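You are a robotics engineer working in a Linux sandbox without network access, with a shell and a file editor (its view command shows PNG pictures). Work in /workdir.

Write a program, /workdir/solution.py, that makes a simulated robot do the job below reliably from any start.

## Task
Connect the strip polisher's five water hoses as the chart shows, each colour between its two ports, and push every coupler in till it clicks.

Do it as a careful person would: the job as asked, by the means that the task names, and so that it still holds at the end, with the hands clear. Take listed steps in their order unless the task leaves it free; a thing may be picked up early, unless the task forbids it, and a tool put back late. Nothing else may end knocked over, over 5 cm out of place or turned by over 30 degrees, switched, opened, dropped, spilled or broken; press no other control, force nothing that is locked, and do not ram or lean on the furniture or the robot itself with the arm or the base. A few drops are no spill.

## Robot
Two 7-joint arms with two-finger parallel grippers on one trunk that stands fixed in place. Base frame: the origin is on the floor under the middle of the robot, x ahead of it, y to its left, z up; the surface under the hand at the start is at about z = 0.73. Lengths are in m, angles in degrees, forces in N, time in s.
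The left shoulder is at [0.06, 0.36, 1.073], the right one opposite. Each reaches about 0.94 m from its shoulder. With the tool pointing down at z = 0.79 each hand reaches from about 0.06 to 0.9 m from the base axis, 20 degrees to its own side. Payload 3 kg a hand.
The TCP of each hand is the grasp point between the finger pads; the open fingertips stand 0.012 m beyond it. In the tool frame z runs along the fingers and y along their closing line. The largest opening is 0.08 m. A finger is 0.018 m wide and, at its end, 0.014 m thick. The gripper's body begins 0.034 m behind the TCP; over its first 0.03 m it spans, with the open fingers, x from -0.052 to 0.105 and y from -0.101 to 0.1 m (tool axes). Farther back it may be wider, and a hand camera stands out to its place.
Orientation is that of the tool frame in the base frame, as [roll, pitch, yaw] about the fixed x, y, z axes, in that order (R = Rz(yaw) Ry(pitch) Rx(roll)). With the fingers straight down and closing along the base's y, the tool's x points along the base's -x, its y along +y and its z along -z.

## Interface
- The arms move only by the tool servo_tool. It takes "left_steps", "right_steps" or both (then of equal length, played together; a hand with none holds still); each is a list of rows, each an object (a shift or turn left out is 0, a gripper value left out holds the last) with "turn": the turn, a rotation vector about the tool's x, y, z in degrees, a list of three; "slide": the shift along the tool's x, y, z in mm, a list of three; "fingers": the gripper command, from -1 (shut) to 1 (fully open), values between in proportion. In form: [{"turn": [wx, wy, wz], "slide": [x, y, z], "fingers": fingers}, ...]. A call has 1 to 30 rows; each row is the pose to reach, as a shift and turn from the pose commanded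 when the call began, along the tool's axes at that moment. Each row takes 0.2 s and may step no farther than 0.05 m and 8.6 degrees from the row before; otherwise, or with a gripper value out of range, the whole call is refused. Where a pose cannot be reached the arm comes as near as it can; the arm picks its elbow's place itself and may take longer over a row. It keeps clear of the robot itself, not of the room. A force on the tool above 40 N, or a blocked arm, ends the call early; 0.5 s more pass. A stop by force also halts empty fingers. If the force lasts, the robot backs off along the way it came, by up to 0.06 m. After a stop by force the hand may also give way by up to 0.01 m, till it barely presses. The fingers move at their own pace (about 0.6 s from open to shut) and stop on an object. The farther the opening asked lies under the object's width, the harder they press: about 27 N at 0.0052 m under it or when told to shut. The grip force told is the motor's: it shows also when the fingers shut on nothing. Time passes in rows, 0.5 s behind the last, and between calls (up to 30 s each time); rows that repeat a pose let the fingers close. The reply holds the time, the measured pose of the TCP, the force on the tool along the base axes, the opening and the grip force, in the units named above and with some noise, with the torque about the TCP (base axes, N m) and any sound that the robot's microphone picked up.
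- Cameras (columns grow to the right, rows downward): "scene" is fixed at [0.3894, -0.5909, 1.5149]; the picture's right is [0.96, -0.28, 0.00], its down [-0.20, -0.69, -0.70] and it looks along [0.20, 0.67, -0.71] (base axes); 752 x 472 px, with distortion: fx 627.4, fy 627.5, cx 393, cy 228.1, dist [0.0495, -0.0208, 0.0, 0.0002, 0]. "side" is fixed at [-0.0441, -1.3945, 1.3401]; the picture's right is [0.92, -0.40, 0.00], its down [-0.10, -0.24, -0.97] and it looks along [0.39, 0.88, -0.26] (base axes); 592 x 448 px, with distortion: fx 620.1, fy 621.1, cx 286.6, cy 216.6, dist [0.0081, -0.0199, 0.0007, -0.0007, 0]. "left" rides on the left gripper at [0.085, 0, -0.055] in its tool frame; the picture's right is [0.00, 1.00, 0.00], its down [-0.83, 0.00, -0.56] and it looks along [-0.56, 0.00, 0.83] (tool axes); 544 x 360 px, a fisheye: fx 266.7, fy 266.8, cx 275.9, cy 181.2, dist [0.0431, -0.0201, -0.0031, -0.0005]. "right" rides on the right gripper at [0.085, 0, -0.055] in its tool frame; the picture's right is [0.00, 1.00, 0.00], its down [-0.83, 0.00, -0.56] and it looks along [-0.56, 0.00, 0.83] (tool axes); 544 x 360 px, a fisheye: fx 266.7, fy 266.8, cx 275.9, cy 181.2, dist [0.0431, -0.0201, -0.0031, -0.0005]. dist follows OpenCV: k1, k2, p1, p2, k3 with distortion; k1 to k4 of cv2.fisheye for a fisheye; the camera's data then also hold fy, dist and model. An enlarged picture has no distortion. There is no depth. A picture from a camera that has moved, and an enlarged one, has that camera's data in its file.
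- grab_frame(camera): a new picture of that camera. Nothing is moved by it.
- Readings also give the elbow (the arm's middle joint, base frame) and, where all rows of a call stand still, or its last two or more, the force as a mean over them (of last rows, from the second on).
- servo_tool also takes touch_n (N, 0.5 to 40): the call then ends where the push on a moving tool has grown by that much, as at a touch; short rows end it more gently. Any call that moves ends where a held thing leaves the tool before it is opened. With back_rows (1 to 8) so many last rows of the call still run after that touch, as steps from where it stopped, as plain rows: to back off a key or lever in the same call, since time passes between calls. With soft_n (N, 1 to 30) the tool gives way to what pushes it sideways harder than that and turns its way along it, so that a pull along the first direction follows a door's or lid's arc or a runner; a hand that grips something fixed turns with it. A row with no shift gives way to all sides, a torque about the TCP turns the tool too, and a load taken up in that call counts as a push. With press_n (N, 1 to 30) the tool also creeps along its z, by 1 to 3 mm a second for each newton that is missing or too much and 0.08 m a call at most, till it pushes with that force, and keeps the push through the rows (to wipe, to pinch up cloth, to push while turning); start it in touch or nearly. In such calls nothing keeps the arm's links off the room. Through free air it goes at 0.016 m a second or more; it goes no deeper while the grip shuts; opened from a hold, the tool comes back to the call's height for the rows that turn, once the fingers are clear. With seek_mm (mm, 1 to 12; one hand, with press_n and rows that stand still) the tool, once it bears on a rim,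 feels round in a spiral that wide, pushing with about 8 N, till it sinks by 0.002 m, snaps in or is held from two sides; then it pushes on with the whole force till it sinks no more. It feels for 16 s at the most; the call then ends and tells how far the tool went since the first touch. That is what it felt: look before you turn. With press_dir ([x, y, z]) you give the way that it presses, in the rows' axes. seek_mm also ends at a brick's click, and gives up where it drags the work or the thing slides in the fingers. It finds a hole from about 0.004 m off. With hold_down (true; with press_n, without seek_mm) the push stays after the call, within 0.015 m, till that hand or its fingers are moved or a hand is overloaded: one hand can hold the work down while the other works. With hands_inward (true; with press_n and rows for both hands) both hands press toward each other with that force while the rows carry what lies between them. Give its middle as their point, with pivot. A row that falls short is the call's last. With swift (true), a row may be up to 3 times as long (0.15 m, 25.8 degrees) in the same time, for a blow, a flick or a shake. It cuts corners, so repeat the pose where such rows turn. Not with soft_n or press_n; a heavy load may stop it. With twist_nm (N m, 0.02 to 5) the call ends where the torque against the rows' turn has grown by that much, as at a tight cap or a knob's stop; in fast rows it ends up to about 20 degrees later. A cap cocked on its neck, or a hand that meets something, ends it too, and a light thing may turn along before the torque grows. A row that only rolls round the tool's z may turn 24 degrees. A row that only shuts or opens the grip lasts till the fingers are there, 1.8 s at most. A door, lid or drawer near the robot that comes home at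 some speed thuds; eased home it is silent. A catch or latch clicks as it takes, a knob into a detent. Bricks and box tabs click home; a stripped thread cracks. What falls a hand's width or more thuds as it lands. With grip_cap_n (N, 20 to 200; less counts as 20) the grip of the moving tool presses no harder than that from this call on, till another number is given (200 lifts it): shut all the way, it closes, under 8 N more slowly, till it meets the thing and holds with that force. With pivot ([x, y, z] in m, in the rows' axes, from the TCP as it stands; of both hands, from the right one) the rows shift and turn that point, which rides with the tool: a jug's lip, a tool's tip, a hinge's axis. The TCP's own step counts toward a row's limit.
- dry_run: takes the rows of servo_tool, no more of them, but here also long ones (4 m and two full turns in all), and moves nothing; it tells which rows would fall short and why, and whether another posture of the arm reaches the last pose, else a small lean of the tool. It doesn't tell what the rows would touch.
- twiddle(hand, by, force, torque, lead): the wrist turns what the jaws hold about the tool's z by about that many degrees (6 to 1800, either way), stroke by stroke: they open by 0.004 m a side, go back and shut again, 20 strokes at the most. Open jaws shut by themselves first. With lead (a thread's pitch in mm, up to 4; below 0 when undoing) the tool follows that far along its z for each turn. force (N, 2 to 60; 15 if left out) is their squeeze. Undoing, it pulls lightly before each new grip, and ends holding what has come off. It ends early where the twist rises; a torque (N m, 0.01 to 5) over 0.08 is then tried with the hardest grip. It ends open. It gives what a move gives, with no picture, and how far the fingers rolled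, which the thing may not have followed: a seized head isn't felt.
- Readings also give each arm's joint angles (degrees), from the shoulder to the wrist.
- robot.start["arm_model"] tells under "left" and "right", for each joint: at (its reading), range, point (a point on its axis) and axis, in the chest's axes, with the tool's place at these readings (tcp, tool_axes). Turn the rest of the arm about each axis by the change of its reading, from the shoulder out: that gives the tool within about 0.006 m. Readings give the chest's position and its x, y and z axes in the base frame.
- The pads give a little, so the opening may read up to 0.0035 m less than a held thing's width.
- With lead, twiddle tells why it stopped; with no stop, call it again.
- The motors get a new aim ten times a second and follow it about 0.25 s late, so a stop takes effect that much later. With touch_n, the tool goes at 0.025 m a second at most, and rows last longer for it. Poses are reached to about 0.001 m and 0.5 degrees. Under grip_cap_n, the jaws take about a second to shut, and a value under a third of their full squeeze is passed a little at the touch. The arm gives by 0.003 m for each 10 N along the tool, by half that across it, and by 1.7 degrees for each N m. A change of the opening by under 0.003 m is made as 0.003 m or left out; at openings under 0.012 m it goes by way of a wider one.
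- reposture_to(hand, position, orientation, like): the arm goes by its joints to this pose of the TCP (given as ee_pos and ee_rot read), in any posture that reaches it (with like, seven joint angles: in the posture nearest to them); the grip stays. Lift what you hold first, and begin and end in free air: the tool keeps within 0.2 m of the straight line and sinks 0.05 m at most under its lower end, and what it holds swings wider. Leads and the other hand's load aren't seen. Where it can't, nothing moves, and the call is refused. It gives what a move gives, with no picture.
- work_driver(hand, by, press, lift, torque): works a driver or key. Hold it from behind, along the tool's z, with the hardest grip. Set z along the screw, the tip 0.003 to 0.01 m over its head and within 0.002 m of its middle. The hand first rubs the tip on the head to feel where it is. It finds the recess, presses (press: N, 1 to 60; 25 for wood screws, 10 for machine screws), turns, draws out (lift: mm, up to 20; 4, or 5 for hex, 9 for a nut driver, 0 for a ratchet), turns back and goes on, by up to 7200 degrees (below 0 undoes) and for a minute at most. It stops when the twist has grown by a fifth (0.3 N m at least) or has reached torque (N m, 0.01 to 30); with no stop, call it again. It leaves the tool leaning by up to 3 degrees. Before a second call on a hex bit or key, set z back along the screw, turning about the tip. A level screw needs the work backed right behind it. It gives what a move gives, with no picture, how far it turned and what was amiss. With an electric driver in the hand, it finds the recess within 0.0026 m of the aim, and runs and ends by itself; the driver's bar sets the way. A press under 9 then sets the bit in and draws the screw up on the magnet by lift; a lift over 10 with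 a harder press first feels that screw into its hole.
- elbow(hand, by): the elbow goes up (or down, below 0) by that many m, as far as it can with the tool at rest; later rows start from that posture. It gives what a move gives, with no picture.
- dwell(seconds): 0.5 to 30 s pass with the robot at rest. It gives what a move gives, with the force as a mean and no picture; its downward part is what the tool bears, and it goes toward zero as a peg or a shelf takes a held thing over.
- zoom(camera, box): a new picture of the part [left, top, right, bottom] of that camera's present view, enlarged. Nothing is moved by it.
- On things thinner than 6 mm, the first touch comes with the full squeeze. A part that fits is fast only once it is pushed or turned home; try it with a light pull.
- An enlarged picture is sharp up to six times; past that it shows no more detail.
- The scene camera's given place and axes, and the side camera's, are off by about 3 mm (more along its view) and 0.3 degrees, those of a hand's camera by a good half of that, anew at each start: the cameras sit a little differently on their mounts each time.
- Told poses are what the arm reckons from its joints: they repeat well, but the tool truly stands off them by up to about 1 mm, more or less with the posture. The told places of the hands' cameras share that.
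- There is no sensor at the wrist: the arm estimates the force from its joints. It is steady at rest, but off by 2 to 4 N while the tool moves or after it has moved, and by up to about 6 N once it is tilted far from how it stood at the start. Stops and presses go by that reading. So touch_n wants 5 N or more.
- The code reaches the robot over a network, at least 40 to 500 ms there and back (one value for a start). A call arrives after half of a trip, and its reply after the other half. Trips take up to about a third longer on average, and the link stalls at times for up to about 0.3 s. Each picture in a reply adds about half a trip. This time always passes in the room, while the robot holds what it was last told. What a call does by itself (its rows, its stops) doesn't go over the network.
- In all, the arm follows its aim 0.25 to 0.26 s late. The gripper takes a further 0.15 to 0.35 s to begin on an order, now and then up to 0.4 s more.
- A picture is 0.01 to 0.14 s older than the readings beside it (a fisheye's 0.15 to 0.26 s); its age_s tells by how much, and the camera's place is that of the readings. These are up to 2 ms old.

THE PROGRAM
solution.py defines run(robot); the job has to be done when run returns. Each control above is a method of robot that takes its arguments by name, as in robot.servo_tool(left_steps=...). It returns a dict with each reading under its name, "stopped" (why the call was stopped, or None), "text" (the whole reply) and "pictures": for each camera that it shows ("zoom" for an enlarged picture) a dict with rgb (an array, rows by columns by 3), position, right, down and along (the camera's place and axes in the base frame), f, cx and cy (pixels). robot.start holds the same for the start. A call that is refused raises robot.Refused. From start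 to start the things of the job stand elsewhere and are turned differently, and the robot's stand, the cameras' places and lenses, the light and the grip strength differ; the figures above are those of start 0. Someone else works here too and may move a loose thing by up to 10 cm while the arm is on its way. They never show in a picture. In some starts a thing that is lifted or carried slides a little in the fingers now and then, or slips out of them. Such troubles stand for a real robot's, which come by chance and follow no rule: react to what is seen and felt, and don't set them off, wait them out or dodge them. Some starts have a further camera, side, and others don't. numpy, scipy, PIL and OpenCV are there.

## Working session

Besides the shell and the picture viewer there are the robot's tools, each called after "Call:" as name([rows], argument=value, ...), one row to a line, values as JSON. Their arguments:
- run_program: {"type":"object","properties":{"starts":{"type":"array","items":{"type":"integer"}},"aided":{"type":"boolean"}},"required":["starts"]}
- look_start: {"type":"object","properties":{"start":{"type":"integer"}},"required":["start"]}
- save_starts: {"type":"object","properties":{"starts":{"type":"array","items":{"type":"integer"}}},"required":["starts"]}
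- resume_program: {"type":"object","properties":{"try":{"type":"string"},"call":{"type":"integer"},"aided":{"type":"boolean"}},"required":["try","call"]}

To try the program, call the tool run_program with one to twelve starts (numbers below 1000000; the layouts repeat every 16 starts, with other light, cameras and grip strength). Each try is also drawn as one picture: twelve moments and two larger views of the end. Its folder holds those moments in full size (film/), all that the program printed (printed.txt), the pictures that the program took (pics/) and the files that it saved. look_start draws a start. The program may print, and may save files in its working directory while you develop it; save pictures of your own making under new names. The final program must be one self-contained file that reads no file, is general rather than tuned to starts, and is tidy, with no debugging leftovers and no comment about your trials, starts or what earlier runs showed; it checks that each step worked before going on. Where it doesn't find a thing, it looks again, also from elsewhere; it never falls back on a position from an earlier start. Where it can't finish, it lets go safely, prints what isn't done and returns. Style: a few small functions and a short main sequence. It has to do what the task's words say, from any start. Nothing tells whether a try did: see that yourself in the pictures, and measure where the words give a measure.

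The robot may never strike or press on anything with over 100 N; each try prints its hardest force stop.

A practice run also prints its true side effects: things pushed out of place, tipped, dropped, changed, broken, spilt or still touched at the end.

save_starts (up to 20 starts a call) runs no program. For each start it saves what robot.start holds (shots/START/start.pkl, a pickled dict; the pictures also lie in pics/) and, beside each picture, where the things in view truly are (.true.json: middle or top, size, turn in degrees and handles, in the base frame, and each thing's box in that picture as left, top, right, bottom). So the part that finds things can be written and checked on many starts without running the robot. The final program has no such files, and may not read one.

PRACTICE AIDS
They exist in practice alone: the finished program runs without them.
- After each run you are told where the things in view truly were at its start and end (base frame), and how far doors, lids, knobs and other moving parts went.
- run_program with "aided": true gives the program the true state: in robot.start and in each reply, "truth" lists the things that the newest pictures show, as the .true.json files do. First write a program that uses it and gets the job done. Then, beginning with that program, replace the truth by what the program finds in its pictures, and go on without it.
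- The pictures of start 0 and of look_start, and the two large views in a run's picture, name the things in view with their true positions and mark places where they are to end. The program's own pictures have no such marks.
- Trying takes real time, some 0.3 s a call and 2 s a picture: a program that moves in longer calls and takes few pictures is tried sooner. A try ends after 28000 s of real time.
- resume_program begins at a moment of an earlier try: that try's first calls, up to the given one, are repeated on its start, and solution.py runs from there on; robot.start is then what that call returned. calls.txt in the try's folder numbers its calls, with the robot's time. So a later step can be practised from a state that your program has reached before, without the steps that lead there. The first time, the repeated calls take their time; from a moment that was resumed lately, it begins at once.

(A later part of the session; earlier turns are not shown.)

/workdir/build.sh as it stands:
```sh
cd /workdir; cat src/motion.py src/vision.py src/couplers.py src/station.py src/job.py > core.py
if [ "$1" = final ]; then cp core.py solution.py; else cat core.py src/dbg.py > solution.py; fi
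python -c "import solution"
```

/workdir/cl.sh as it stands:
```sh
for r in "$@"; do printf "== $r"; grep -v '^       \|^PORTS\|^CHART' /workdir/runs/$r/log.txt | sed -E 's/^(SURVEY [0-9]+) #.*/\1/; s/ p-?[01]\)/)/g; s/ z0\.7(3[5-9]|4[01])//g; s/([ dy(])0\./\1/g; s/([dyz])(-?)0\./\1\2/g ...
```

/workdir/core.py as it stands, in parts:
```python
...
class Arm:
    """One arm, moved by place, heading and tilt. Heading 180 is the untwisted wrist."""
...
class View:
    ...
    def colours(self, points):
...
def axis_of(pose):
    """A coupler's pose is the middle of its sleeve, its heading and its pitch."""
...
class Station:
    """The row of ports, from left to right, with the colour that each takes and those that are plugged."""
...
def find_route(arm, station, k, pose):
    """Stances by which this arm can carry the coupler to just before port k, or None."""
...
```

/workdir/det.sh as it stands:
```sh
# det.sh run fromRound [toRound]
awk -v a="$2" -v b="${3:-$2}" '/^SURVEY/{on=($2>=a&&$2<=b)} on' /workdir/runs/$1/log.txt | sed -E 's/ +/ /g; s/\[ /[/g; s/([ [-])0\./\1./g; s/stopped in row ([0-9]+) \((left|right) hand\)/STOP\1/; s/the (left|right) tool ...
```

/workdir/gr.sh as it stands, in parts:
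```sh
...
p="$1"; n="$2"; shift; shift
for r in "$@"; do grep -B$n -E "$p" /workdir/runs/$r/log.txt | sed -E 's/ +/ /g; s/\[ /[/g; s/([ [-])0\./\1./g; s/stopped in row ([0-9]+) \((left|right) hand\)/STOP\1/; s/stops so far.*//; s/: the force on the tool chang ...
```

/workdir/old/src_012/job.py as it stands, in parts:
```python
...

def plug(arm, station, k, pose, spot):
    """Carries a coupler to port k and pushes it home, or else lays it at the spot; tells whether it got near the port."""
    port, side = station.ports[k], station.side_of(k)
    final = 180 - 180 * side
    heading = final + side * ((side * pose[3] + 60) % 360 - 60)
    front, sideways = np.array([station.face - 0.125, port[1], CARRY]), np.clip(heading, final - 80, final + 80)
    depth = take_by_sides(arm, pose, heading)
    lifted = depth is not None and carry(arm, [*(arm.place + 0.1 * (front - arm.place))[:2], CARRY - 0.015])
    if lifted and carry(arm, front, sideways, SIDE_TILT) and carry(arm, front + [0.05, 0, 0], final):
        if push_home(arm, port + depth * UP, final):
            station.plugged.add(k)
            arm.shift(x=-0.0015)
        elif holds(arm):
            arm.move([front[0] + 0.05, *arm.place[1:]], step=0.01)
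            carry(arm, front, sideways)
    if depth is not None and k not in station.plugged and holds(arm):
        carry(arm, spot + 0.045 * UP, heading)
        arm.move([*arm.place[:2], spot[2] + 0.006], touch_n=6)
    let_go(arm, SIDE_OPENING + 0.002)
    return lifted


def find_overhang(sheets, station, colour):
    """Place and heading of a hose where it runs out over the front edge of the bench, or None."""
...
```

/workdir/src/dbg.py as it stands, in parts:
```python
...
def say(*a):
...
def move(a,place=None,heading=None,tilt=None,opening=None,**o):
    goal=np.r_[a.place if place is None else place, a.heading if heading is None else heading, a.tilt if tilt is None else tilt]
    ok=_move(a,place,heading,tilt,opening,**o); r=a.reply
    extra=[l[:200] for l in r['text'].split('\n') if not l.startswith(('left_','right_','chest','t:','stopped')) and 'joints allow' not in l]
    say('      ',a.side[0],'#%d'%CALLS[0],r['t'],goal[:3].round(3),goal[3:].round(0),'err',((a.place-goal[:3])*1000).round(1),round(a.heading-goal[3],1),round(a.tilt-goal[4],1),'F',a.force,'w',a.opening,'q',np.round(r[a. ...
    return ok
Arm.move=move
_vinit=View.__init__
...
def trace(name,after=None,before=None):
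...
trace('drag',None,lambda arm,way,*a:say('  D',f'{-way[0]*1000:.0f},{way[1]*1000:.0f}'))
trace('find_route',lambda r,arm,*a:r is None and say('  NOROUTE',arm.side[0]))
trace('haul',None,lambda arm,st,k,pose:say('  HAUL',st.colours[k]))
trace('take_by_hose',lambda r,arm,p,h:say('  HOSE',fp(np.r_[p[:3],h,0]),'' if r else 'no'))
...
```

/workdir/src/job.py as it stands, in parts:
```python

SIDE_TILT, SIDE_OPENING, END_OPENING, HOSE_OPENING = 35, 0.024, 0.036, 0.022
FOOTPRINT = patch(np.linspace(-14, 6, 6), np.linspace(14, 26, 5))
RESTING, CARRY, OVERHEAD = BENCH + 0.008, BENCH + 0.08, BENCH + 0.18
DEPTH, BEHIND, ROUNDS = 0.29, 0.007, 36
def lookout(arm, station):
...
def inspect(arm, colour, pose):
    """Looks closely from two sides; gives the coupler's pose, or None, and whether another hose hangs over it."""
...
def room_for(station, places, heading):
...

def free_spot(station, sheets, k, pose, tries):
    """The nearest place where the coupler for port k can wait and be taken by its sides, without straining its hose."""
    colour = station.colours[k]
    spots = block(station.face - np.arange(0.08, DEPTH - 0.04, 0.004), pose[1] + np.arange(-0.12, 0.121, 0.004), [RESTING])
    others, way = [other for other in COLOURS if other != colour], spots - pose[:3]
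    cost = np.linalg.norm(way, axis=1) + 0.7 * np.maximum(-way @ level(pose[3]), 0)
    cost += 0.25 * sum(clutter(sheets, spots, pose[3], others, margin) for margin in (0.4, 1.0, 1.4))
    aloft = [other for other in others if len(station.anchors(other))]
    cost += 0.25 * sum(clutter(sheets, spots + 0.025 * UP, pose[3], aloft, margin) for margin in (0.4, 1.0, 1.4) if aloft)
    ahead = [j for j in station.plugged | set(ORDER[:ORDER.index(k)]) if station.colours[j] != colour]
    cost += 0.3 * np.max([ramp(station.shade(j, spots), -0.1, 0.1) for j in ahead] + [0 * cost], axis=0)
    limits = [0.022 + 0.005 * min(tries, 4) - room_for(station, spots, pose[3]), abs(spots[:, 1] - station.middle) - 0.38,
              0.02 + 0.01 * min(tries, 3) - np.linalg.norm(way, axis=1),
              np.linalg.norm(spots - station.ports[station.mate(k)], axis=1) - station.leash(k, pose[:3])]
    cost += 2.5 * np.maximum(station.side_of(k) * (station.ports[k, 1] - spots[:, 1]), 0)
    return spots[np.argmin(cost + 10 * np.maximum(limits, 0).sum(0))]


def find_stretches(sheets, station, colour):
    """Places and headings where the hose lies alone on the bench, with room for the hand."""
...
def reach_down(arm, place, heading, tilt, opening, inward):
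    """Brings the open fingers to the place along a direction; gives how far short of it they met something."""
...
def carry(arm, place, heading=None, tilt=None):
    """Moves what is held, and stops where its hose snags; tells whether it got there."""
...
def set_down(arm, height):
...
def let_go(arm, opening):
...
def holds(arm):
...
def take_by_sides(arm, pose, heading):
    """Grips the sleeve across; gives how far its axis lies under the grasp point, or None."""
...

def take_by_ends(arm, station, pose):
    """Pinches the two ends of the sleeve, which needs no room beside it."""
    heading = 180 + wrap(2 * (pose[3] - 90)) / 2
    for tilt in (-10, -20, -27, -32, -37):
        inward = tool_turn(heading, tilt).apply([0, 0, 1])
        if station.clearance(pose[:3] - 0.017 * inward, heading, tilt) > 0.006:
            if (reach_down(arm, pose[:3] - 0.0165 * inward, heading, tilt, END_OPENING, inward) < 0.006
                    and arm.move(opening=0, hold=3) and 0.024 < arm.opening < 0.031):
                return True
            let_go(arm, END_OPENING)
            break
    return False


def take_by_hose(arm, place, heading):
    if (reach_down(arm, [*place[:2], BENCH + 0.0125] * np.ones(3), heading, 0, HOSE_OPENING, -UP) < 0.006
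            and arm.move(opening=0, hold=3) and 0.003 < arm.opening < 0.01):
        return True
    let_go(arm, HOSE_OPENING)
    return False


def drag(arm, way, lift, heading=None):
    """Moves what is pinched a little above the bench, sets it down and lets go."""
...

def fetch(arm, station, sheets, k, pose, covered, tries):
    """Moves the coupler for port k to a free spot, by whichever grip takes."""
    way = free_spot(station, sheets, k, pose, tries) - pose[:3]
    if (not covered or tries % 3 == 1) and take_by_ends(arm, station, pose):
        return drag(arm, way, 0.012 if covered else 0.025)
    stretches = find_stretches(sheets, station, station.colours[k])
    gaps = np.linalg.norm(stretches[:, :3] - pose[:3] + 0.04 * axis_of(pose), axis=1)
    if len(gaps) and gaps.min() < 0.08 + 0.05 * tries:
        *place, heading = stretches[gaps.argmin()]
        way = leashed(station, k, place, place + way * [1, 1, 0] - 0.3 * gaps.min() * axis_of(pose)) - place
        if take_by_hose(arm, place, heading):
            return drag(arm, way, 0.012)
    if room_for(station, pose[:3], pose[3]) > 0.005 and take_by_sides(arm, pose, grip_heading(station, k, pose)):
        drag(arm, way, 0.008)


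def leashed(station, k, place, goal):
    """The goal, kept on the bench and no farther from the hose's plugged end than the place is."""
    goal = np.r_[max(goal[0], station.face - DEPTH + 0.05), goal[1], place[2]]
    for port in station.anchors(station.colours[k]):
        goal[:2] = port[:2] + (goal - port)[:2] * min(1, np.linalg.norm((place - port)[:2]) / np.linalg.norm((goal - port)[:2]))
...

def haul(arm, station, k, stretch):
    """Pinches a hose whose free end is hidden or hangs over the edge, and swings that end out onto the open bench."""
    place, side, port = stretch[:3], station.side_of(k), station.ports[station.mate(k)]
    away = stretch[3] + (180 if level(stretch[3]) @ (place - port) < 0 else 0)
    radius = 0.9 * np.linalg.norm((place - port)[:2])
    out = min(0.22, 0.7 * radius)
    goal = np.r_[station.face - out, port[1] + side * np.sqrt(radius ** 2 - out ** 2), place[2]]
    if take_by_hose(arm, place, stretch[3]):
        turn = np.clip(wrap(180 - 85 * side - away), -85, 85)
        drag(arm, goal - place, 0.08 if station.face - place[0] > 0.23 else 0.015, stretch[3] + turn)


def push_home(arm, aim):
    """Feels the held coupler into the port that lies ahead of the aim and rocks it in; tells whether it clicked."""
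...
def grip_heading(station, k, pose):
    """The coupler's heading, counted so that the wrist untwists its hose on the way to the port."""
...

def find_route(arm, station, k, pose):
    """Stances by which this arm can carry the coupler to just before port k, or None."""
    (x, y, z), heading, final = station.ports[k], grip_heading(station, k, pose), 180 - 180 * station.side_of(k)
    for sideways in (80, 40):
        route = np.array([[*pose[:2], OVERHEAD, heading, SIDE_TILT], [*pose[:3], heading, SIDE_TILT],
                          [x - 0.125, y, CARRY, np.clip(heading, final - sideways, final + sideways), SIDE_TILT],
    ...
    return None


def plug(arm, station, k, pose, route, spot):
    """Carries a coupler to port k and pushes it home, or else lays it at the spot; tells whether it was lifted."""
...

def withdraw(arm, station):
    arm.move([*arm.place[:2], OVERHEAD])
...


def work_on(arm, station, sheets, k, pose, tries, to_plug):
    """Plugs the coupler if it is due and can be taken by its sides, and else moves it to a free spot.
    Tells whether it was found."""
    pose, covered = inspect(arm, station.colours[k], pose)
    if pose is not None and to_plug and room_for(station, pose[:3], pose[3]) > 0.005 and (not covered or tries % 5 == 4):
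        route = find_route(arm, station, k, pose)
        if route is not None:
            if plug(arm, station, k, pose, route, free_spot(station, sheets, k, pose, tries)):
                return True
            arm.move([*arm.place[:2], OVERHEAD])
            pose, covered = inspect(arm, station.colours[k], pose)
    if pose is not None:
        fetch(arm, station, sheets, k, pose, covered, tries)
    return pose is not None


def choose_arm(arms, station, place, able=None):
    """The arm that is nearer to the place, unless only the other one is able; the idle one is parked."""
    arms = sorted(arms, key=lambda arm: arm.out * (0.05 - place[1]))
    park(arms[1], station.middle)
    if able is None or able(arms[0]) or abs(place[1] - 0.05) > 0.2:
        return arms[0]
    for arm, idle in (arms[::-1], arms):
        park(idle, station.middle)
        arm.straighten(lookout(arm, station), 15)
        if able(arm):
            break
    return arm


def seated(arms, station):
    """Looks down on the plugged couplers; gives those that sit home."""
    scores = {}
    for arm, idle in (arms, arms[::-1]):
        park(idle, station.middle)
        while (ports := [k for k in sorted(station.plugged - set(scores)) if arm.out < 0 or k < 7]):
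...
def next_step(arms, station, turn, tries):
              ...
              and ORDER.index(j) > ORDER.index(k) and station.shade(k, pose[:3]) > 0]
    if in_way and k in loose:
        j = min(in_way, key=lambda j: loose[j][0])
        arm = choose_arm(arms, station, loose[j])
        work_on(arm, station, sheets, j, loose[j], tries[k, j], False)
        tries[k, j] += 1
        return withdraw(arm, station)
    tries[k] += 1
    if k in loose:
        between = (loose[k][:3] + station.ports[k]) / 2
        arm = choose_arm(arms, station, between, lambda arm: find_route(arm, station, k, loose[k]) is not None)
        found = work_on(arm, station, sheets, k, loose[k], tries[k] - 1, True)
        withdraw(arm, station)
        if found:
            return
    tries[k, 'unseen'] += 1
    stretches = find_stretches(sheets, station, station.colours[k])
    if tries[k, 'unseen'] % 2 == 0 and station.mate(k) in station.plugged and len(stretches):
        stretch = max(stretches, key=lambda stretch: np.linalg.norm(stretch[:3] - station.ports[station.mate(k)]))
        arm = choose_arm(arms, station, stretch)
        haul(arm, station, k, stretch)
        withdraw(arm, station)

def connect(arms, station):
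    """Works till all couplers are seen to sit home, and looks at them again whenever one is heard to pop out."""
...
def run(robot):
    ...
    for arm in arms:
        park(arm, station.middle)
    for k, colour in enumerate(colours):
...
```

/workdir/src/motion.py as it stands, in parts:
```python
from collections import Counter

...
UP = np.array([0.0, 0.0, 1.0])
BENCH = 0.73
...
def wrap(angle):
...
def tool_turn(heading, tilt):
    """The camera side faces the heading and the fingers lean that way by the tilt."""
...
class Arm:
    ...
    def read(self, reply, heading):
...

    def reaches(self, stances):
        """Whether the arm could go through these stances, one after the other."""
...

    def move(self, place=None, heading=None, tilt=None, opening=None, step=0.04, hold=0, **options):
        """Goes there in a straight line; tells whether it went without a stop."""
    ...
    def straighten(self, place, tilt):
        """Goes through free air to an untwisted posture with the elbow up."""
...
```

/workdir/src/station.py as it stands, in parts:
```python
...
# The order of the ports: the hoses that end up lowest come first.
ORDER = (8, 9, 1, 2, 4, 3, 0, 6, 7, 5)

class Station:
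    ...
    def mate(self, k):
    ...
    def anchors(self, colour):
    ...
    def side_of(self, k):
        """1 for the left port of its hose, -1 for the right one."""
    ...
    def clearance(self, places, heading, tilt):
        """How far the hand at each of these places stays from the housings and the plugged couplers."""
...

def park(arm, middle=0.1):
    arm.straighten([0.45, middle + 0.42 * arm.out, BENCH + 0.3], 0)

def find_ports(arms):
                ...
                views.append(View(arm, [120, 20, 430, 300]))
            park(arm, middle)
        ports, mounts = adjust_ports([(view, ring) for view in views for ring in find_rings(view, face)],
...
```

```bash
cd /workdir; sh det.sh 016_start12 2 3 200 | sed 's/stops so far.*//' | grep -n -B3 NOROUTE | head -14;  cat > src/exp5.py <<'EOF'

def run(robot):
    arms=[Arm(robot,'left'),Arm(robot,'right')]; arm=arms[1]
    st=Station(np.c_[[.728]*10,np.array([.454,.385,.295,.251,.207,.163,.067,.004,-.081,-.166])+.05,[.782]*10],'black blue blue red yellow green black green red yellow'.split())
    dr=robot.dry_run; say(robot.start['right_joint angles'],robot.start['left_ee_pos'])
    class R:
        def dry_run(s,**k):
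            r=dr(**k); say(r['text'][:260]); return r
    arm.robot=R()
    for k,p in ((8,[.578,-.17,.738,269,0]),):
        say(k,p); find_route(arm,st,k,np.array(p))
EOF
cat core.py src/dbg.py src/exp5.py > solution.py; grep -n dry runs/016_start12/calls.txt | head -4
```

```text
2- r #62 117.8 [.533 -.171 .91 ] [180. 10.] err [1.3 -.3 -.5] .3 -.3 F [-.4 1.2 -.4] w .0243 q [20 12 1 128 4 50 18] 
3- r #64 119.8 [.623 -.173 .91 ] [180. 10.] err [-.2 .1 -.1] -.1 .1 F [.6 -2.2 -.7] w .0243 q [18 24 0 109 4 57 16] 
4- I r red (d0.150 y-.170 z0.738 h269 p-0) r47 
5: NOROUTE r
--
20- l #82 146.4 [.594 .377 .98 ] [180. 15.] err [-.2 -.6 -1. ] -.1 .0 F [.2 -.8 .8] w .0237 q [6 12 -8 115 1 68 -2] 
21- r #84 148.0 [.594 -.003 .98 ] [180. 15.] err [.1 -.4 .4] -.3 .2 F [.4 .7 -.4] w .024 q [26 29 6 90 5 74 30] 
22-SURVEY 3 #85 t148.0 plugged [] 8red(d0.133 y-.185 z0.738 h267 p0) 3red(d0.159 y0.317 z0.738 h93 p0) 9yel(d0.144 y-.106 z0.738 h259 p0) 4yel(d0.094 y0.429 z0.738 h93 p0) 5gre(d0.253 y0.346 z0.738 h94 p
23: NOROUTE r
24: NOROUTE l
25- r #96 167.2 [.551 -.182 .91 ] [180. 10.] err [-.3 . . ] .0 .1 F [-1.8 -.3 -1.1] w .024 q [16 13 3 125 3 51 17] 
26- r #98 169.1 [.641 -.187 .91 ] [180. 10.] err [. . .6] .0 -.1 F [-1.6 .1 -1.3] w .024 q [16 26 0 106 4 58 14] 
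27- I r red (d0.132 y-.181 z0.740 h268 p-1) r28 
28: NOROUTE r
61:61 115.7 s dry_run
66:66 121.1 s dry_run
67:67 121.2 s dry_run
87:87 155.2 s dry_run
```

Call:
resume_program(try="016_start12", call=65)

```text
start 12: the program ran to its end; ended at 120 s after 2 calls; force stops 0; side effects: none; picture: runs/018_start12/film.png
truly, at the start (base frame, m): blue hose middle [0.684, 0.259, 0.734]; blue coupler middle [0.67, 0.416, 0.738], turned -2.0 degrees; blue coupler middle [0.697, 0.102, 0.738], turned -1.0 degrees; yellow hose middle [0.643, 0.16, 0.734]; yellow coupler middle [0.631, 0.432, 0.738], turned 2.0 degrees; yellow coupler middle [0.64, -0.112, 0.738], turned -3.0 degrees; red hose middle [0.587, 0.079, 0.734]; red coupler middle [0.595, 0.332, 0.738], turned -3.0 degrees; red coupler middle [0.578, -0.173, 0.738], turned -3.0 degrees; black hose middle [0.615, 0.228, 0.735]; black coupler middle [0.583, 0.506, 0.738], turned 3.0 degrees; black coupler middle [0.694, -0.037, 0.739], turned -60.0 degrees; green hose middle [0.486, 0.167, 0.734]; green coupler middle [0.475, 0.349, 0.738], turned -1.0 degrees; green coupler middle [0.5, -0.015, 0.738], turned -2.0 degrees
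truly, at the end (base frame, m): blue hose middle [0.684, 0.259, 0.734]; blue coupler middle [0.67, 0.416, 0.738], turned -2.0 degrees; blue coupler middle [0.697, 0.102, 0.738], turned -1.0 degrees; yellow hose middle [0.626, 0.16, 0.734]; yellow coupler middle [0.633, 0.431, 0.738], turned 7.0 degrees; yellow coupler middle [0.591, -0.109, 0.738], turned 9.0 degrees; red hose middle [0.583, 0.079, 0.734]; red coupler middle [0.575, 0.331, 0.738], turned 11.0 degrees; red coupler middle [0.578, -0.173, 0.738], turned 2.0 degrees; black hose middle [0.538, 0.149, 0.74]; black coupler middle [0.616, 0.402, 0.738], turned -101.0 degrees; black coupler middle [0.616, -0.065, 0.739], turned -44.0 degrees; green hose middle [0.486, 0.166, 0.734]; green coupler middle [0.475, 0.349, 0.738], turned 4.0 degrees; green coupler middle [0.499, -0.016, 0.738], turned 18.0 degrees; slotted rail middle [0.483, 0.77, 0.742], turned -89.0 degrees
```

```bash
cd /workdir; cat runs/018*/log.txt;  sh det.sh 016_start12 5 5 220 | sed 's/stops so far.*//' | head -12
```

```text
[18.2, 23.8, -0.5, 108.9, 3.7, 57.0, 15.5] [0.4502, 0.6154, 1.0304]
8 [0.578, -0.17, 0.738, 269, 0]
right hand would fall short: row 12 (row 12: joint 7 at its end (1 is at the shoulder); short by 0.003 m and 20.0 degrees; another posture of the arm reaches the last pose)
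right hand would fall short: row 12, 13, 14, 15 (row 12: joint 7 at its end (1 is at the shoulder); short by 0.001 m and 23.0 degrees; another posture of the arm reaches the last pose)
  NOROUTE r
SURVEY 5 #153 t242.9 plugged [] 8red(d0.203 y-.181 z0.738 h252 p0) 3red(d0.168 y0.314 z0.738 h97 p0) 9yel(d0.195 y-.090 z0.738 h244 p0) 4yel(d0.093 y0.428 z0.738 h92 p0) 7gre(d0.229 y-.013 z0.738 h273 p0) 5gre(d0.253 y0.
 NOROUTE r
 l #160 258.7 [.483 -.167 .91 ] [180. 10.] err [8.5 37.4 6.3] .4 .4 F [1.1 -.4 2. ] w .0237 q [-2 54 64 94 -42 70 72] left hand out of reach, approached as far as the arm can: row 15 (row 15: the arm would meet the other
 l #162 259.7 [.568 -.195 .91 ] [180. 10.] err [-76.7 65.5 6.5] .4 .4 F [.9 -.7 1.9] w .0237 q [-3 54 64 94 -42 70 71] left hand out of reach, approached as far as the arm can: row 1 (row 1: the arm would meet the other 
 I l red (d0.205 y-.176 z0.746 h254 p-6) r86 COV49 
 l #164 265.1 [.537 -.139 .91 ] [250. .] err [-14.9 2.9 2.4] -23.5 3.7 F [-.4 . .4] w .0237 q [2 48 55 95 -40 60 116] left hand out of reach, approached as far as the arm can: row 7 (row 7: the arm would meet the other a
 l #165 265.8 [.537 -.139 .792] [250. .] err [-14.8 3.1 118.6] -23.1 3.7 F [-.3 .1 1.1] w .0237 q [2 48 55 95 -40 59 116] left hand out of reach, approached as far as the arm can: row 1 (row 1: the arm would meet the oth
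 l #166 267.0 [.522 -.136 .911] [227. 4.] err [.1 .1 . ] -.0 -.1 F [-.1 .3 .9] w .0237 q [1 49 56 95 -42 60 117] 
 l #167 268.2 [.523 -.135 .966] [227. 4.] err [.9 3. -11.7] .6 -3.8 F [3.4 -.7 -24.7] w .0237 q [4 44 55 93 -38 66 116] 
 HOSE (d0.192 y-.139 z0.738 h250 p0) no
 l #168 269.3 [.524 -.175 .91 ] [254. 29.] err [-5.5 28.8 29.1] -20.9 -19.1 F [-8.7 12. -22.4] w .0237 q [0 46 57 96 -34 56 118] left hand out of reach, approached as far as the arm can: row 3 (row 3: the arm would meet 
 l #169 270.1 [.524 -.175 .804] [254. 29.] err [-4.6 28.8 135.8] -20.5 -19.0 F [-6.6 11.2 -22.5] w .0237 q [0 46 57 96 -34 56 118] left hand out of reach, approached as far as the arm can: row 1 (row 1: the arm would mee
```

```bash
cd /workdir; python - <<'EOF'
p='src/motion.py'; s=open(p).read()
a=s.index('    def reaches('); b=s.index('    def move(')
s=s[:a]+'''    def spare_reach(self, places, heading, tilt):
        """How much farther the arm could stretch with the tool at these places."""
        wrists = places - 0.207 * tool_turn(heading, tilt).apply([0, 0, 1])
        return 0.785 - np.linalg.norm(wrists - [0.06, 0.36 * self.out, 1.073], axis=-1)

'''+s[b:]
open(p,'w').write(s)

p='src/station.py'; s=open(p).read()
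s=s.replace('ORDER = (8, 9, 1, 2, 4, 3, 0, 6, 7, 5)','ORDER = (8, 9, 1, 2, 4, 3, 6, 0, 7, 5)')
s=s.replace('''def park(arm, middle=0.1):
    arm.straighten([0.45, middle + 0.42 * arm.out, BENCH + 0.3], 0)''','''def park(arm):
    arm.straighten([0.38, 0.08 + 0.53 * arm.out, BENCH + 0.3], 0)''')
s=s.replace('park(arm, middle)','park(arm)')
open(p,'w').write(s)

p='src/job.py'; s=open(p).read()
s=s.replace('park(idle, station.middle)','park(idle)').replace('park(arm, station.middle)','park(arm)')
s=s.replace('0.024, 0.036, 0.022','0.024, 0.036, 0.028')
s=s.replace("""heading, 0, HOSE_OPENING, -UP) < 0.006""","""heading, 0, HOSE_OPENING, -UP) < 0.014""")
a=s.index('def take_by_ends('); b=s.index('def take_by_hose(')
s=s[:a]+'''def take_by_ends(arm, station, pose):
    """Pinches the two ends of the sleeve, which needs no room beside it."""
    skew = wrap(2 * (pose[3] - 90)) / 2
    for slip, tilt in product((0, 10, 20), (-10, -20, -27, -32, -37)):
        heading = 180 + skew - np.clip(skew, -slip, slip)
        inward = tool_turn(heading, tilt).apply([0, 0, 1])
        if station.clearance(pose[:3] - 0.017 * inward, heading, tilt) > 0.006:
            if (reach_down(arm, pose[:3] - 0.0165 * inward, heading, tilt, END_OPENING, inward) < 0.006
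                    and arm.move(opening=0, hold=3) and 0.024 < arm.opening < 0.032):
                return True
            let_go(arm, END_OPENING)
            break
    return False


'''+s[b:]
a=s.index('def fetch('); b=s.index('def haul(')
s=s[:a]+'''def fetch(arm, station, sheets, k, pose, covered, tries):
    """Moves the coupler for port k to a free spot, by whichever grip takes."""
    spot = free_spot(station, sheets, k, pose, tries)
    if (not covered or tries % 3 == 1) and take_by_ends(arm, station, pose):
        return drag(arm, spot - pose[:3], 0.012 if covered else 0.025)
    stretches = find_stretches(sheets, station, station.colours[k])
    gaps = np.linalg.norm(stretches[:, :3] - pose[:3] + 0.04 * axis_of(pose), axis=1)
    if len(gaps) and gaps.min() < 0.08 + 0.05 * tries:
        place, heading = stretches[gaps.argmin(), :3], stretches[gaps.argmin(), 3]
        goal = place + spot - pose[:3] - 0.3 * gaps.min() * axis_of(pose)
        goal = np.array([max(goal[0], min(spot[0] - 0.02, place[0]), station.face - DEPTH + 0.05), goal[1], place[2]])
        for port in station.anchors(station.colours[k]):
            goal[:2] = port[:2] + (goal - port)[:2] * min(1, np.linalg.norm(place - port) / np.linalg.norm(goal - port))
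        if take_by_hose(arm, place, heading):
            return drag(arm, goal - place, 0.012)
    if has_room(arm, station, pose) and take_by_sides(arm, pose, grip_heading(station, k, pose)):
        drag(arm, spot - pose[:3], 0.008)


'''+s[b:]
s=s.replace('''def free_spot(''','''def has_room(arm, station, pose):
    return room_for(station, pose[:3], pose[3]) > 0.005 and arm.spare_reach(pose[:3], pose[3], SIDE_TILT) > 0


def free_spot(''')
a=s.index('def find_route('); b=s.index('def withdraw(')
s=s[:a]+'''def plug(arm, station, k, pose, spot):
    """Carries a coupler to port k and pushes it home, or else lays it at the spot; tells whether it was lifted."""
    heading, final = grip_heading(station, k, pose), 180 - 180 * station.side_of(k)
    front, sideways = np.array([station.face - 0.125, station.ports[k, 1], CARRY]), np.clip(heading, final - 50, final + 50)
    depth = take_by_sides(arm, pose, heading)
    if depth is None:
        return False
    aim = station.ports[k] + depth * UP
    lifted = carry(arm, np.r_[(arm.place + 0.1 * (front - arm.place))[:2], CARRY - 0.01])
    if lifted and carry(arm, front, sideways, SIDE_TILT) and carry(arm, front + [0.05, 0, 0], final):
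        if carry(arm, aim - [0.05, 0, 0], final, SIDE_TILT) and holds(arm) and push_home(arm, aim):
            station.plugged.add(k)
        elif holds(arm):
            arm.move([front[0] + 0.05, *arm.place[1:]], step=0.01)
            carry(arm, front, sideways, SIDE_TILT)
    if k not in station.plugged and holds(arm):
        carry(arm, spot + 0.045 * UP, heading)
        set_down(arm, spot[2] + 0.008)
    let_go(arm, SIDE_OPENING + 0.002)
    return lifted


'''+s[b:]
a=s.index('def work_on('); b=s.index('def seated(')
s=s[:a]+'''def work_on(arm, station, sheets, k, pose, tries, to_plug):
    """Plugs the coupler if it is due and can be taken by its sides, and else moves it to a free spot.
    Tells whether it was found."""
    pose, covered = inspect(arm, station.colours[k], pose)
    if pose is not None and to_plug and has_room(arm, station, pose) and (not covered or tries % 5 == 4):
        if plug(arm, station, k, pose, free_spot(station, sheets, k, pose, tries)):
            return True
        arm.move([*arm.place[:2], OVERHEAD])
        pose, covered = inspect(arm, station.colours[k], pose)
    if pose is not None:
        fetch(arm, station, sheets, k, pose, covered, tries)
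    return pose is not None


def arm_near(arms, place):
    return arms[0] if place[1] > 0.05 else arms[1]


def arm_for(arms, station, k):
    """A hose's right end is for the right arm, whose wrist turns that way, unless the port is too far for it."""
    reaches = arms[1].spare_reach(station.ports[k] - [0.015, 0, 0], 0, SIDE_TILT) > 0
    return arms[1] if station.side_of(k) < 0 and reaches else arms[0]


def take_turn(arms, station, arm, task, *details):
    """Parks the other arm, lets this one do the task and brings it back up."""
    park(arms[arm is arms[0]])
    outcome = task(arm, station, *details)
    arm.move([*arm.place[:2], OVERHEAD])
    arm.move([station.face - 0.17, arm.place[1], OVERHEAD + 0.02], np.clip(arm.heading, 90, 270))
    arm.straighten(lookout(arm, station), 15)
    return outcome


'''+s[b:]
a=s.index('def withdraw('); b=s.index('def work_on(')
s=s[:a]+s[b:]
a=s.index('    if in_way and k in loose:'); b=s.index('def connect(')
s=s[:a]+'''    if in_way and k in loose:
        j = min(in_way, key=lambda j: loose[j][0])
        take_turn(arms, station, arm_near(arms, loose[j]), work_on, sheets, j, loose[j], tries[k, j], False)
        tries[k, j] += 1
        return
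    tries[k] += 1
    if k in loose:
        pose, plugger = loose[k], arm_for(arms, station, k)
        arm = plugger if plugger.spare_reach(pose[:3], pose[3], SIDE_TILT) > 0 else arm_near(arms, pose)
        if take_turn(arms, station, arm, work_on, sheets, k, pose, tries[k] - 1, arm is plugger):
            return
    tries[k, 'unseen'] += 1
    if tries[k, 'unseen'] % 2 == 0 and station.mate(k) in station.plugged:
        stretches = find_stretches(sheets, station, station.colours[k])
        if len(stretches):
            stretch = max(stretches, key=lambda stretch: np.linalg.norm(stretch[:3] - station.ports[station.mate(k)]))
            take_turn(arms, station, arm_near(arms, stretch), haul, k, stretch)


'''+s[b:]
open(p,'w').write(s)
p='src/dbg.py'; s=open(p).read()
s=s.replace("trace('find_route',lambda r,arm,*a:r is None and say('  NOROUTE',arm.side[0]))\n","")
s=s.replace("    return ok\n","    if 'out of reach' in r['text'] and np.linalg.norm(a.place-goal[:3])>.004 and not r['stopped'] and 'press_n' not in o: say('  SHORT'+a.side[0])\n    return ok\n",1)
open(p,'w').write(s)
EOF
sed -i 's/^from collections import Counter$/from collections import Counter\nfrom itertools import product/' src/motion.py; sh build.sh; head -8 core.py
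```

```text
from collections import Counter
from itertools import product

import cv2
import numpy as np
from scipy.optimize import least_squares
from scipy.spatial.transform import Rotation
```

Call:
run_program(starts=[28,20,23,31,19,26])

```text
start 28: the program ran to its end; ended at 1166 s after 601 calls; force stops 0; side effects: none; picture: runs/019_start28/film.png
truly, at the start (base frame, m): blue hose middle [0.684, 0.259, 0.734]; blue coupler middle [0.67, 0.416, 0.738], turned -2.0 degrees; blue coupler middle [0.697, 0.102, 0.738], turned -1.0 degrees; yellow hose middle [0.643, 0.16, 0.734]; yellow coupler middle [0.63, 0.432, 0.738], turned 2.0 degrees; yellow coupler middle [0.64, -0.112, 0.738], turned -3.0 degrees; red hose middle [0.587, 0.079, 0.734]; red coupler middle [0.594, 0.332, 0.738], turned -3.0 degrees; red coupler middle [0.578, -0.173, 0.738], turned -3.0 degrees; black hose middle [0.615, 0.228, 0.735]; black coupler middle [0.582, 0.507, 0.738], turned 3.0 degrees; black coupler middle [0.694, -0.037, 0.739], turned -60.0 degrees; green hose middle [0.486, 0.167, 0.734]; green coupler middle [0.475, 0.349, 0.738], turned -1.0 degrees; green coupler middle [0.5, -0.015, 0.738], turned -2.0 degrees
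truly, at the end (base frame, m): blue hose middle [0.632, 0.393, 0.774]; blue coupler middle [0.716, 0.437, 0.782], turned -73.0 degrees; blue coupler middle [0.716, 0.346, 0.782], turned 128.0 degrees; yellow hose middle [0.616, 0.073, 0.75]; yellow coupler middle [0.716, 0.258, 0.782], turned -54.0 degrees; yellow coupler middle [0.715, -0.115, 0.782], turned -127.0 degrees; red hose middle [0.616, 0.128, 0.766]; red coupler middle [0.716, 0.302, 0.782], turned -53.0 degrees; red coupler middle [0.716, -0.029, 0.782], turned -121.0 degrees; black hose middle [0.608, 0.31, 0.756]; black coupler middle [0.716, 0.504, 0.782], turned -39.0 degrees; black coupler middle [0.716, 0.118, 0.772], turned -86.0 degrees; green hose middle [0.626, 0.134, 0.762]; green coupler middle [0.716, 0.214, 0.782], turned -15.0 degrees; green coupler middle [0.716, 0.056, 0.782], turned -142.0 degrees; slotted rail middle [0.483, 0.77, 0.742], turned -89.0 degrees
END 1165.8 10

start 20: the program ran to its end; ended at 1618 s after 845 calls; force stops 3, the hardest at 53 N; side effects: none; picture: runs/019_start20/film.png
truly, at the start (base frame, m): blue hose middle [0.627, 0.218, 0.734]; blue coupler middle [0.639, 0.375, 0.738], turned -6.0 degrees; blue coupler middle [0.619, 0.06, 0.738], turned -3.0 degrees; yellow hose middle [0.595, 0.128, 0.734]; yellow coupler middle [0.599, 0.401, 0.738], turned -6.0 degrees; yellow coupler middle [0.588, -0.144, 0.738], turned -4.0 degrees; red hose middle [0.485, 0.065, 0.734]; red coupler middle [0.537, 0.313, 0.738], turned -6.0 degrees; red coupler middle [0.435, -0.182, 0.738], turned 0.0 degrees; black hose middle [0.519, 0.062, 0.737]; black coupler middle [0.478, 0.341, 0.738], turned -167.0 degrees; black coupler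 middle [0.552, -0.219, 0.738], turned 6.0 degrees; green hose middle [0.443, 0.0, 0.736]; green coupler middle [0.416, 0.18, 0.738], turned -175.0 degrees; green coupler middle [0.509, -0.167, 0.738], turned 27.0 degrees
truly, at the end (base frame, m): blue hose middle [0.581, 0.336, 0.774]; blue coupler middle [0.665, 0.386, 0.781], turned -22.0 degrees; blue coupler middle [0.666, 0.296, 0.781], turned -97.0 degrees; yellow hose middle [0.561, 0.02, 0.755]; yellow coupler middle [0.665, 0.208, 0.781], turned -82.0 degrees; yellow coupler middle [0.666, -0.164, 0.782], turned -99.0 degrees; red hose middle [0.572, 0.099, 0.759]; red coupler middle [0.666, 0.252, 0.782], turned -20.0 degrees; red coupler middle [0.665, -0.079, 0.782], turned 146.0 degrees; black hose middle [0.557, 0.25, 0.763]; black coupler middle [0.666, 0.454, 0.782], turned -89.0 degrees; black coupler middle [0.664, 0.068, 0.771], turned -90.0 degrees; green hose middle [0.581, 0.081, 0.763]; green coupler middle [0.666, 0.164, 0.782], turned -89.0 degrees; green coupler middle [0.666, 0.005, 0.782], turned -88.0 degrees; slotted rail middle [0.433, 0.72, 0.742], turned -89.0 degrees
END 1617.5 10

start 23: the program ran to its end; ended at 1101 s after 533 calls; force stops 0; side effects: none; picture: runs/019_start23/film.png
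truly, at the start (base frame, m): blue hose middle [0.749, 0.239, 0.734]; blue coupler middle [0.753, 0.397, 0.738], turned -8.0 degrees; blue coupler middle [0.744, 0.082, 0.738], turned -8.0 degrees; yellow hose middle [0.711, 0.162, 0.734]; yellow coupler middle [0.713, 0.434, 0.738], turned -7.0 degrees; yellow coupler middle [0.706, -0.111, 0.738], turned -7.0 degrees; red hose middle [0.644, 0.056, 0.734]; red coupler middle [0.637, 0.308, 0.738], turned 3.0 degrees; red coupler middle [0.648, -0.197, 0.738], turned 6.0 degrees; black hose middle [0.596, 0.065, 0.735]; black coupler middle [0.595, 0.347, 0.738], turned 1.0 degrees; black coupler middle [0.61, -0.218, 0.738], turned 12.0 degrees; green hose middle [0.582, 0.208, 0.735]; green coupler middle [0.547, 0.386, 0.738], turned 17.0 degrees; green coupler middle [0.588, 0.026, 0.739], turned -109.0 degrees
truly, at the end (base frame, m): blue hose middle [0.682, 0.343, 0.774]; blue coupler middle [0.766, 0.386, 0.782], turned 59.0 degrees; blue coupler middle [0.766, 0.296, 0.782], turned -93.0 degrees; yellow hose middle [0.665, 0.022, 0.753]; yellow coupler middle [0.766, 0.208, 0.781], turned -14.0 degrees; yellow coupler middle [0.766, -0.165, 0.782], turned 167.0 degrees; red hose middle [0.667, 0.085, 0.759]; red coupler middle [0.766, 0.252, 0.782], turned -84.0 degrees; red coupler middle [0.766, -0.08, 0.782], turned -144.0 degrees; black hose middle [0.656, 0.267, 0.758]; black coupler middle [0.766, 0.454, 0.782], turned -24.0 degrees; black coupler middle [0.766, 0.068, 0.772], turned -101.0 degrees; green hose middle [0.673, 0.082, 0.773]; green coupler middle [0.766, 0.164, 0.782], turned -116.0 degrees; green coupler middle [0.766, 0.005, 0.782], turned -105.0 degrees; slotted rail middle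 [0.533, 0.72, 0.742], turned -89.0 degrees
END 1100.5 10

start 31: the program ran to its end; ended at 1262 s after 591 calls; force stops 0; side effects: none; picture: runs/019_start31/film.png
truly, at the start (base frame, m): blue hose middle [0.746, 0.271, 0.734]; blue coupler middle [0.747, 0.428, 0.738], turned -4.0 degrees; blue coupler middle [0.755, 0.114, 0.738], turned 1.0 degrees; yellow hose middle [0.714, 0.164, 0.735]; yellow coupler middle [0.663, 0.431, 0.739], turned -73.0 degrees; yellow coupler middle [0.74, -0.107, 0.738], turned 4.0 degrees; red hose middle [0.674, 0.25, 0.734]; red coupler middle [0.617, 0.496, 0.738], turned 10.0 degrees; red coupler middle [0.698, 0.0, 0.738], turned -1.0 degrees; black hose middle [0.64, 0.258, 0.737]; black coupler middle [0.719, 0.528, 0.738], turned 160.0 degrees; black coupler middle [0.613, -0.017, 0.738], turned 10.0 degrees; green hose middle [0.604, 0.067, 0.736]; green coupler middle [0.608, 0.25, 0.738], turned 159.0 degrees; green coupler middle [0.599, -0.115, 0.738], turned 6.0 degrees
truly, at the end (base frame, m): blue hose middle [0.68, 0.39, 0.779]; blue coupler middle [0.766, 0.436, 0.782], turned -90.0 degrees; blue coupler middle [0.766, 0.346, 0.782], turned -90.0 degrees; yellow hose middle [0.664, 0.071, 0.756]; yellow coupler middle [0.766, 0.258, 0.781], turned 90.0 degrees; yellow coupler middle [0.766, -0.114, 0.782], turned 89.0 degrees; red hose middle [0.667, 0.14, 0.757]; red coupler middle [0.766, 0.302, 0.782], turned -64.0 degrees; red coupler middle [0.766, -0.029, 0.782], turned 168.0 degrees; black hose middle [0.669, 0.301, 0.758]; black coupler middle [0.766, 0.504, 0.782], turned 91.0 degrees; black coupler middle [0.766, 0.118, 0.772], turned 91.0 degrees; green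 hose middle [0.681, 0.153, 0.774]; green coupler middle [0.766, 0.215, 0.782], turned -90.0 degrees; green coupler middle [0.766, 0.056, 0.782], turned -92.0 degrees; slotted rail middle [0.533, 0.77, 0.742], turned -89.0 degrees
END 1262.0 10

start 19: the program ran to its end; ended at 1080 s after 526 calls; force stops 2, the hardest at 40 N; side effects: none; picture: runs/019_start19/film.png
truly, at the start (base frame, m): blue hose middle [0.632, 0.234, 0.734]; blue coupler middle [0.618, 0.39, 0.738], turned -2.0 degrees; blue coupler middle [0.646, 0.077, 0.738], turned -1.0 degrees; yellow hose middle [0.575, 0.2, 0.734]; yellow coupler middle [0.569, 0.472, 0.738], turned -5.0 degrees; yellow coupler middle [0.58, -0.073, 0.738], turned -5.0 degrees; red hose middle [0.526, 0.23, 0.734]; red coupler middle [0.528, 0.482, 0.738], turned -4.0 degrees; red coupler middle [0.522, -0.023, 0.738], turned -3.0 degrees; black hose middle [0.463, 0.281, 0.734]; black coupler middle [0.45, 0.563, 0.738], turned -3.0 degrees; black coupler middle [0.475, -0.002, 0.738], turned -2.0 degrees; green hose middle [0.444, 0.11, 0.734]; green coupler middle [0.423, 0.291, 0.738], turned 2.0 degrees; green coupler middle [0.468, -0.071, 0.738], turned 1.0 degrees
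truly, at the end (base frame, m): blue hose middle [0.582, 0.443, 0.774]; blue coupler middle [0.666, 0.486, 0.782], turned 88.0 degrees; blue coupler middle [0.666, 0.396, 0.782], turned 91.0 degrees; yellow hose middle [0.565, 0.122, 0.753]; yellow coupler middle [0.666, 0.308, 0.782], turned -54.0 degrees; yellow coupler middle [0.666, -0.065, 0.782], turned -145.0 degrees; red hose middle [0.566, 0.186, 0.759]; red coupler middle [0.666, 0.352, 0.782], turned 34.0 degrees; red coupler middle [0.666, 0.021, 0.782], turned -170.0 degrees; black hose middle [0.557, 0.359, 0.755]; black coupler middle [0.666, 0.554, 0.782], turned -95.0 degrees; black coupler middle [0.666, 0.168, 0.772], turned -66.0 degrees; green hose middle [0.573, 0.182, 0.772]; green coupler middle [0.666, 0.264, 0.782], turned -95.0 degrees; green coupler middle [0.666, 0.105, 0.782], turned -119.0 degrees; slotted rail middle [0.433, 0.82, 0.742], turned -89.0 degrees
END 1079.5 10

start 26: the program ran to its end; ended at 1072 s after 473 calls; force stops 0; side effects: none; picture: runs/019_start26/film.png
truly, at the start (base frame, m): blue hose middle [0.684, 0.322, 0.734]; blue coupler middle [0.668, 0.479, 0.738], turned -1.0 degrees; blue coupler middle [0.699, 0.165, 0.738], turned -1.0 degrees; yellow hose middle [0.643, 0.165, 0.734]; yellow coupler middle [0.618, 0.436, 0.738], turned -2.0 degrees; yellow coupler middle [0.664, -0.107, 0.738], turned -1.0 degrees; red hose middle [0.586, 0.216, 0.734]; red coupler middle [0.577, 0.468, 0.738], turned -1.0 degrees; red coupler middle [0.592, -0.037, 0.738], turned 0.0 degrees; black hose middle [0.515, 0.116, 0.734]; black coupler middle [0.544, 0.397, 0.738], turned -7.0 degrees; black coupler middle [0.482, -0.165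, 0.738], turned -6.0 degrees; green hose middle [0.49, 0.184, 0.734]; green coupler middle [0.509, 0.366, 0.738], turned -6.0 degrees; green coupler middle [0.469, 0.003, 0.738], turned -9.0 degrees
truly, at the end (base frame, m): blue hose middle [0.632, 0.393, 0.775]; blue coupler middle [0.716, 0.437, 0.782], turned -47.0 degrees; blue coupler middle [0.716, 0.346, 0.782], turned -75.0 degrees; yellow hose middle [0.615, 0.073, 0.754]; yellow coupler middle [0.716, 0.258, 0.782], turned -73.0 degrees; yellow coupler middle [0.716, -0.114, 0.782], turned -155.0 degrees; red hose middle [0.616, 0.136, 0.759]; red coupler middle [0.716, 0.302, 0.782], turned -61.0 degrees; red coupler middle [0.716, -0.029, 0.782], turned -99.0 degrees; black hose middle [0.607, 0.31, 0.756]; black coupler middle [0.716, 0.504, 0.782], turned -7.0 degrees; black coupler middle [0.716, 0.119, 0.772], turned -39.0 degrees; green hose middle [0.623, 0.133, 0.772]; green coupler middle [0.716, 0.214, 0.782], turned 122.0 degrees; green coupler middle [0.716, 0.055, 0.782], turned -80.0 degrees; slotted rail middle [0.483, 0.77, 0.742], turned -89.0 degrees
END 1071.8 10
```

```bash
cd /workdir; sh cl.sh 019_start20; for r in 28 23 31 19 26; do sh cl.sh 019_start$r | grep -E '==|SNAG|POP|THUD|False|FORCE|HAUL|SHORT|LOST|NONE|END|OK[3-9]'; done;  python tmp/map.py 4 019_start20@0:36:2
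```

```text
== 019_start20
0 red d244 y-180 h260 S7 OK1
1 ASIDE grn d148 y-152 h267 D 32,-48
2 yel d091 y-143 h268 r-12 D 45,-44
3 yel d139 y-187 z750 h268 p2 S5 OK1
4 ASIDE red d144 y312 h81 D 44,-44
5 ASIDE yel d084 y286 h73 r-8 D 32,-40
6 blue d039 y372 h85 r-61 D 85,16
7 blue d120 y391 h100 r7 S7 OK1 SHORTl
8 blue d149 y160 h272 S12 OK1 SHORTl
9 yel d121 y259 h66 S8 OK1
10 red d188 y269 h83 S12 OK1 SHORTl
11 blk d146 y-211 h271 r1 D 22,-12
12 blk d169 y-224 h265 S7 OK1
13 ASIDE grn d142 y220 h97 p-6 r4 D 70,0
14 ASIDE grn d171 y238 h103 COV36 D 41,-8
15 blk d238 y513 h106 S7 OK1 SHORTl
16 grn d155 y-113 h266 r7 COV38 HOSE d146 y-028 h90 D 48,10 SNAG d183 y-025 z757 POP 884.6 SEAT out [9]
17 yel d149 y-224 h290 S6 OK1
18 grn d192 y-098 h247 S6 OK1
19 grn d106 y289 h73 p-2 r-4 COV46 
20 grn d106 y289 h73 r-5 COV43 D 106,-60 SNAG d142 y270 z767 POP 1069.7 FORCE#542 THUD 1070.9 SEAT out [2]
21 ASIDE grn d134 y279 h86 r-1 COV40 
22 ASIDE grn d134 y279 h86 r-1 COV38 D 74,-100 SNAG d173 y230 z767 FORCE#591 POP 1151.4 FORCE#592 SEAT out [0]
23 blue d189 y230 h271 S13 OK1 SHORTl
24 blk d019 y486 h51 r-52 COV74 ENDS no
25 blk d019 y486 h51 r-51 COV78 
26 blk d018 y486 h51 r-52 COV76 HOSE d154 y296 h240 D 18,-45
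27 blk d042 y489 h54 r-32 ENDS no HOSE d156 y302 h250 no
28 grn d111 y282 h77 r-5 ENDS no
29 grn d107 y272 h71 r-7 D 105,-64
30 blk d038 y492 h54 r-35 D 110,16
31 grn d198 y247 h105 S12 OK1
32 blk d151 y519 h85 S8 OK1 SHORTl SEAT out [] END 1617.5 [0, 1, 2, 3, 4, 5, 6, 7, 8, 9]
== 019_start28
0 ASIDE blk d033 y-034 h298 r-50 ENDS no
7 blue d147 y442 z748 h106 p3 S4 OK1 SHORTl
8 blue d132 y210 h278 S13 PUSH ok -13 n6 SHORTl
10 red d200 y334 h80 S12 OK1 SHORTl
11 blk NONE atd161 y154 h303 s0.59 
12 blk d034 y-047 h306 r-39 COV75 ENDS no HOSE d104 y044 h120 D 64,-94 SNAG d126 y004 z764 POP, THUD 663.9 SEAT out [8]
13 ASIDE blk d049 y-084 h311 r-18 ENDS no HOSE d098 y-030 h130 D 62,-73 SNAG d146 y-091 z764
15 blk d167 y400 h76 S8 OK1 SHORTl
16 HAUL blk HOSE d168 y174 h110 no
18 HAUL blk HOSE d166 y174 h110 no
22 HAUL blk HOSE d166 y172 h110 no
24 HAUL blk HOSE d166 y172 h110 no
25 blk d122 y045 h291 COV70 S16 PUSH ok -13 n1 SEAT out [] END 1165.8 [0, 1, 2, 3, 4, 5, 6, 7, 8, 9]
== 019_start23
8 blue d121 y400 h97 S6 OK1 SHORTl
9 blue d137 y157 z745 h279 p-2 S6 OK1 SHORTl
16 blk d184 y530 h85 S7 OK1 SHORTl
19 grn d155 y280 h80 S10 OK1 SHORTr SEAT out [] END 1100.5 [0, 1, 2, 3, 4, 5, 6, 7, 8, 9]
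== 019_start31
2 red d079 y002 h273 r-21 SHORTr SHORTr ENDS no SHORTr
9 blue d163 y445 h107 p-2 S10 OK1 SHORTl
11 blue d139 y203 h275 S12 OK1 SHORTl
12 yel d114 y281 h64 S6 OK3
13 red d214 y361 h97 S7 OK1 SHORTl
18 blk d160 y556 h115 S8 OK1 SHORTl
22 grn d185 y340 h102 S7 OK2 SHORTr SEAT out [] END 1262.0 [0, 1, 2, 3, 4, 5, 6, 7, 8, 9]
== 019_start19
8 blue d119 y485 h70 S8 OK1 SHORTl
11 blue d246 y337 h249 S11 OK1 SHORTl
12 yel d127 y349 h73 S9 OK1 SHORTl
13 red d153 y397 h67 S8 OK2 SHORTl
15 blk d229 y614 h90 FORCE#417 S11 OK2 SHORTl
18 HAUL grn HOSE d270 y152 h160 D -97,129
19 grn d198 y359 h98 FORCE#496 S9 OK1 SEAT out [] END 1079.5 [0, 1, 2, 3, 4, 5, 6, 7, 8, 9]
== 019_start26
2 red d172 y-044 h266 S13 OK3
9 blue d134 y476 h100 S6 OK1 SHORTl
10 blue d152 y209 h269 S11 OK1 SHORTl
12 red d190 y322 h78 S9 OK1 SHORTl
14 blk d179 y574 h81 S7 OK1 SHORTl
16 grn d266 y269 h117 S7 OK1 SEAT out [] END 1071.8 [0, 1, 2, 3, 4, 5, 6, 7, 8, 9]
```

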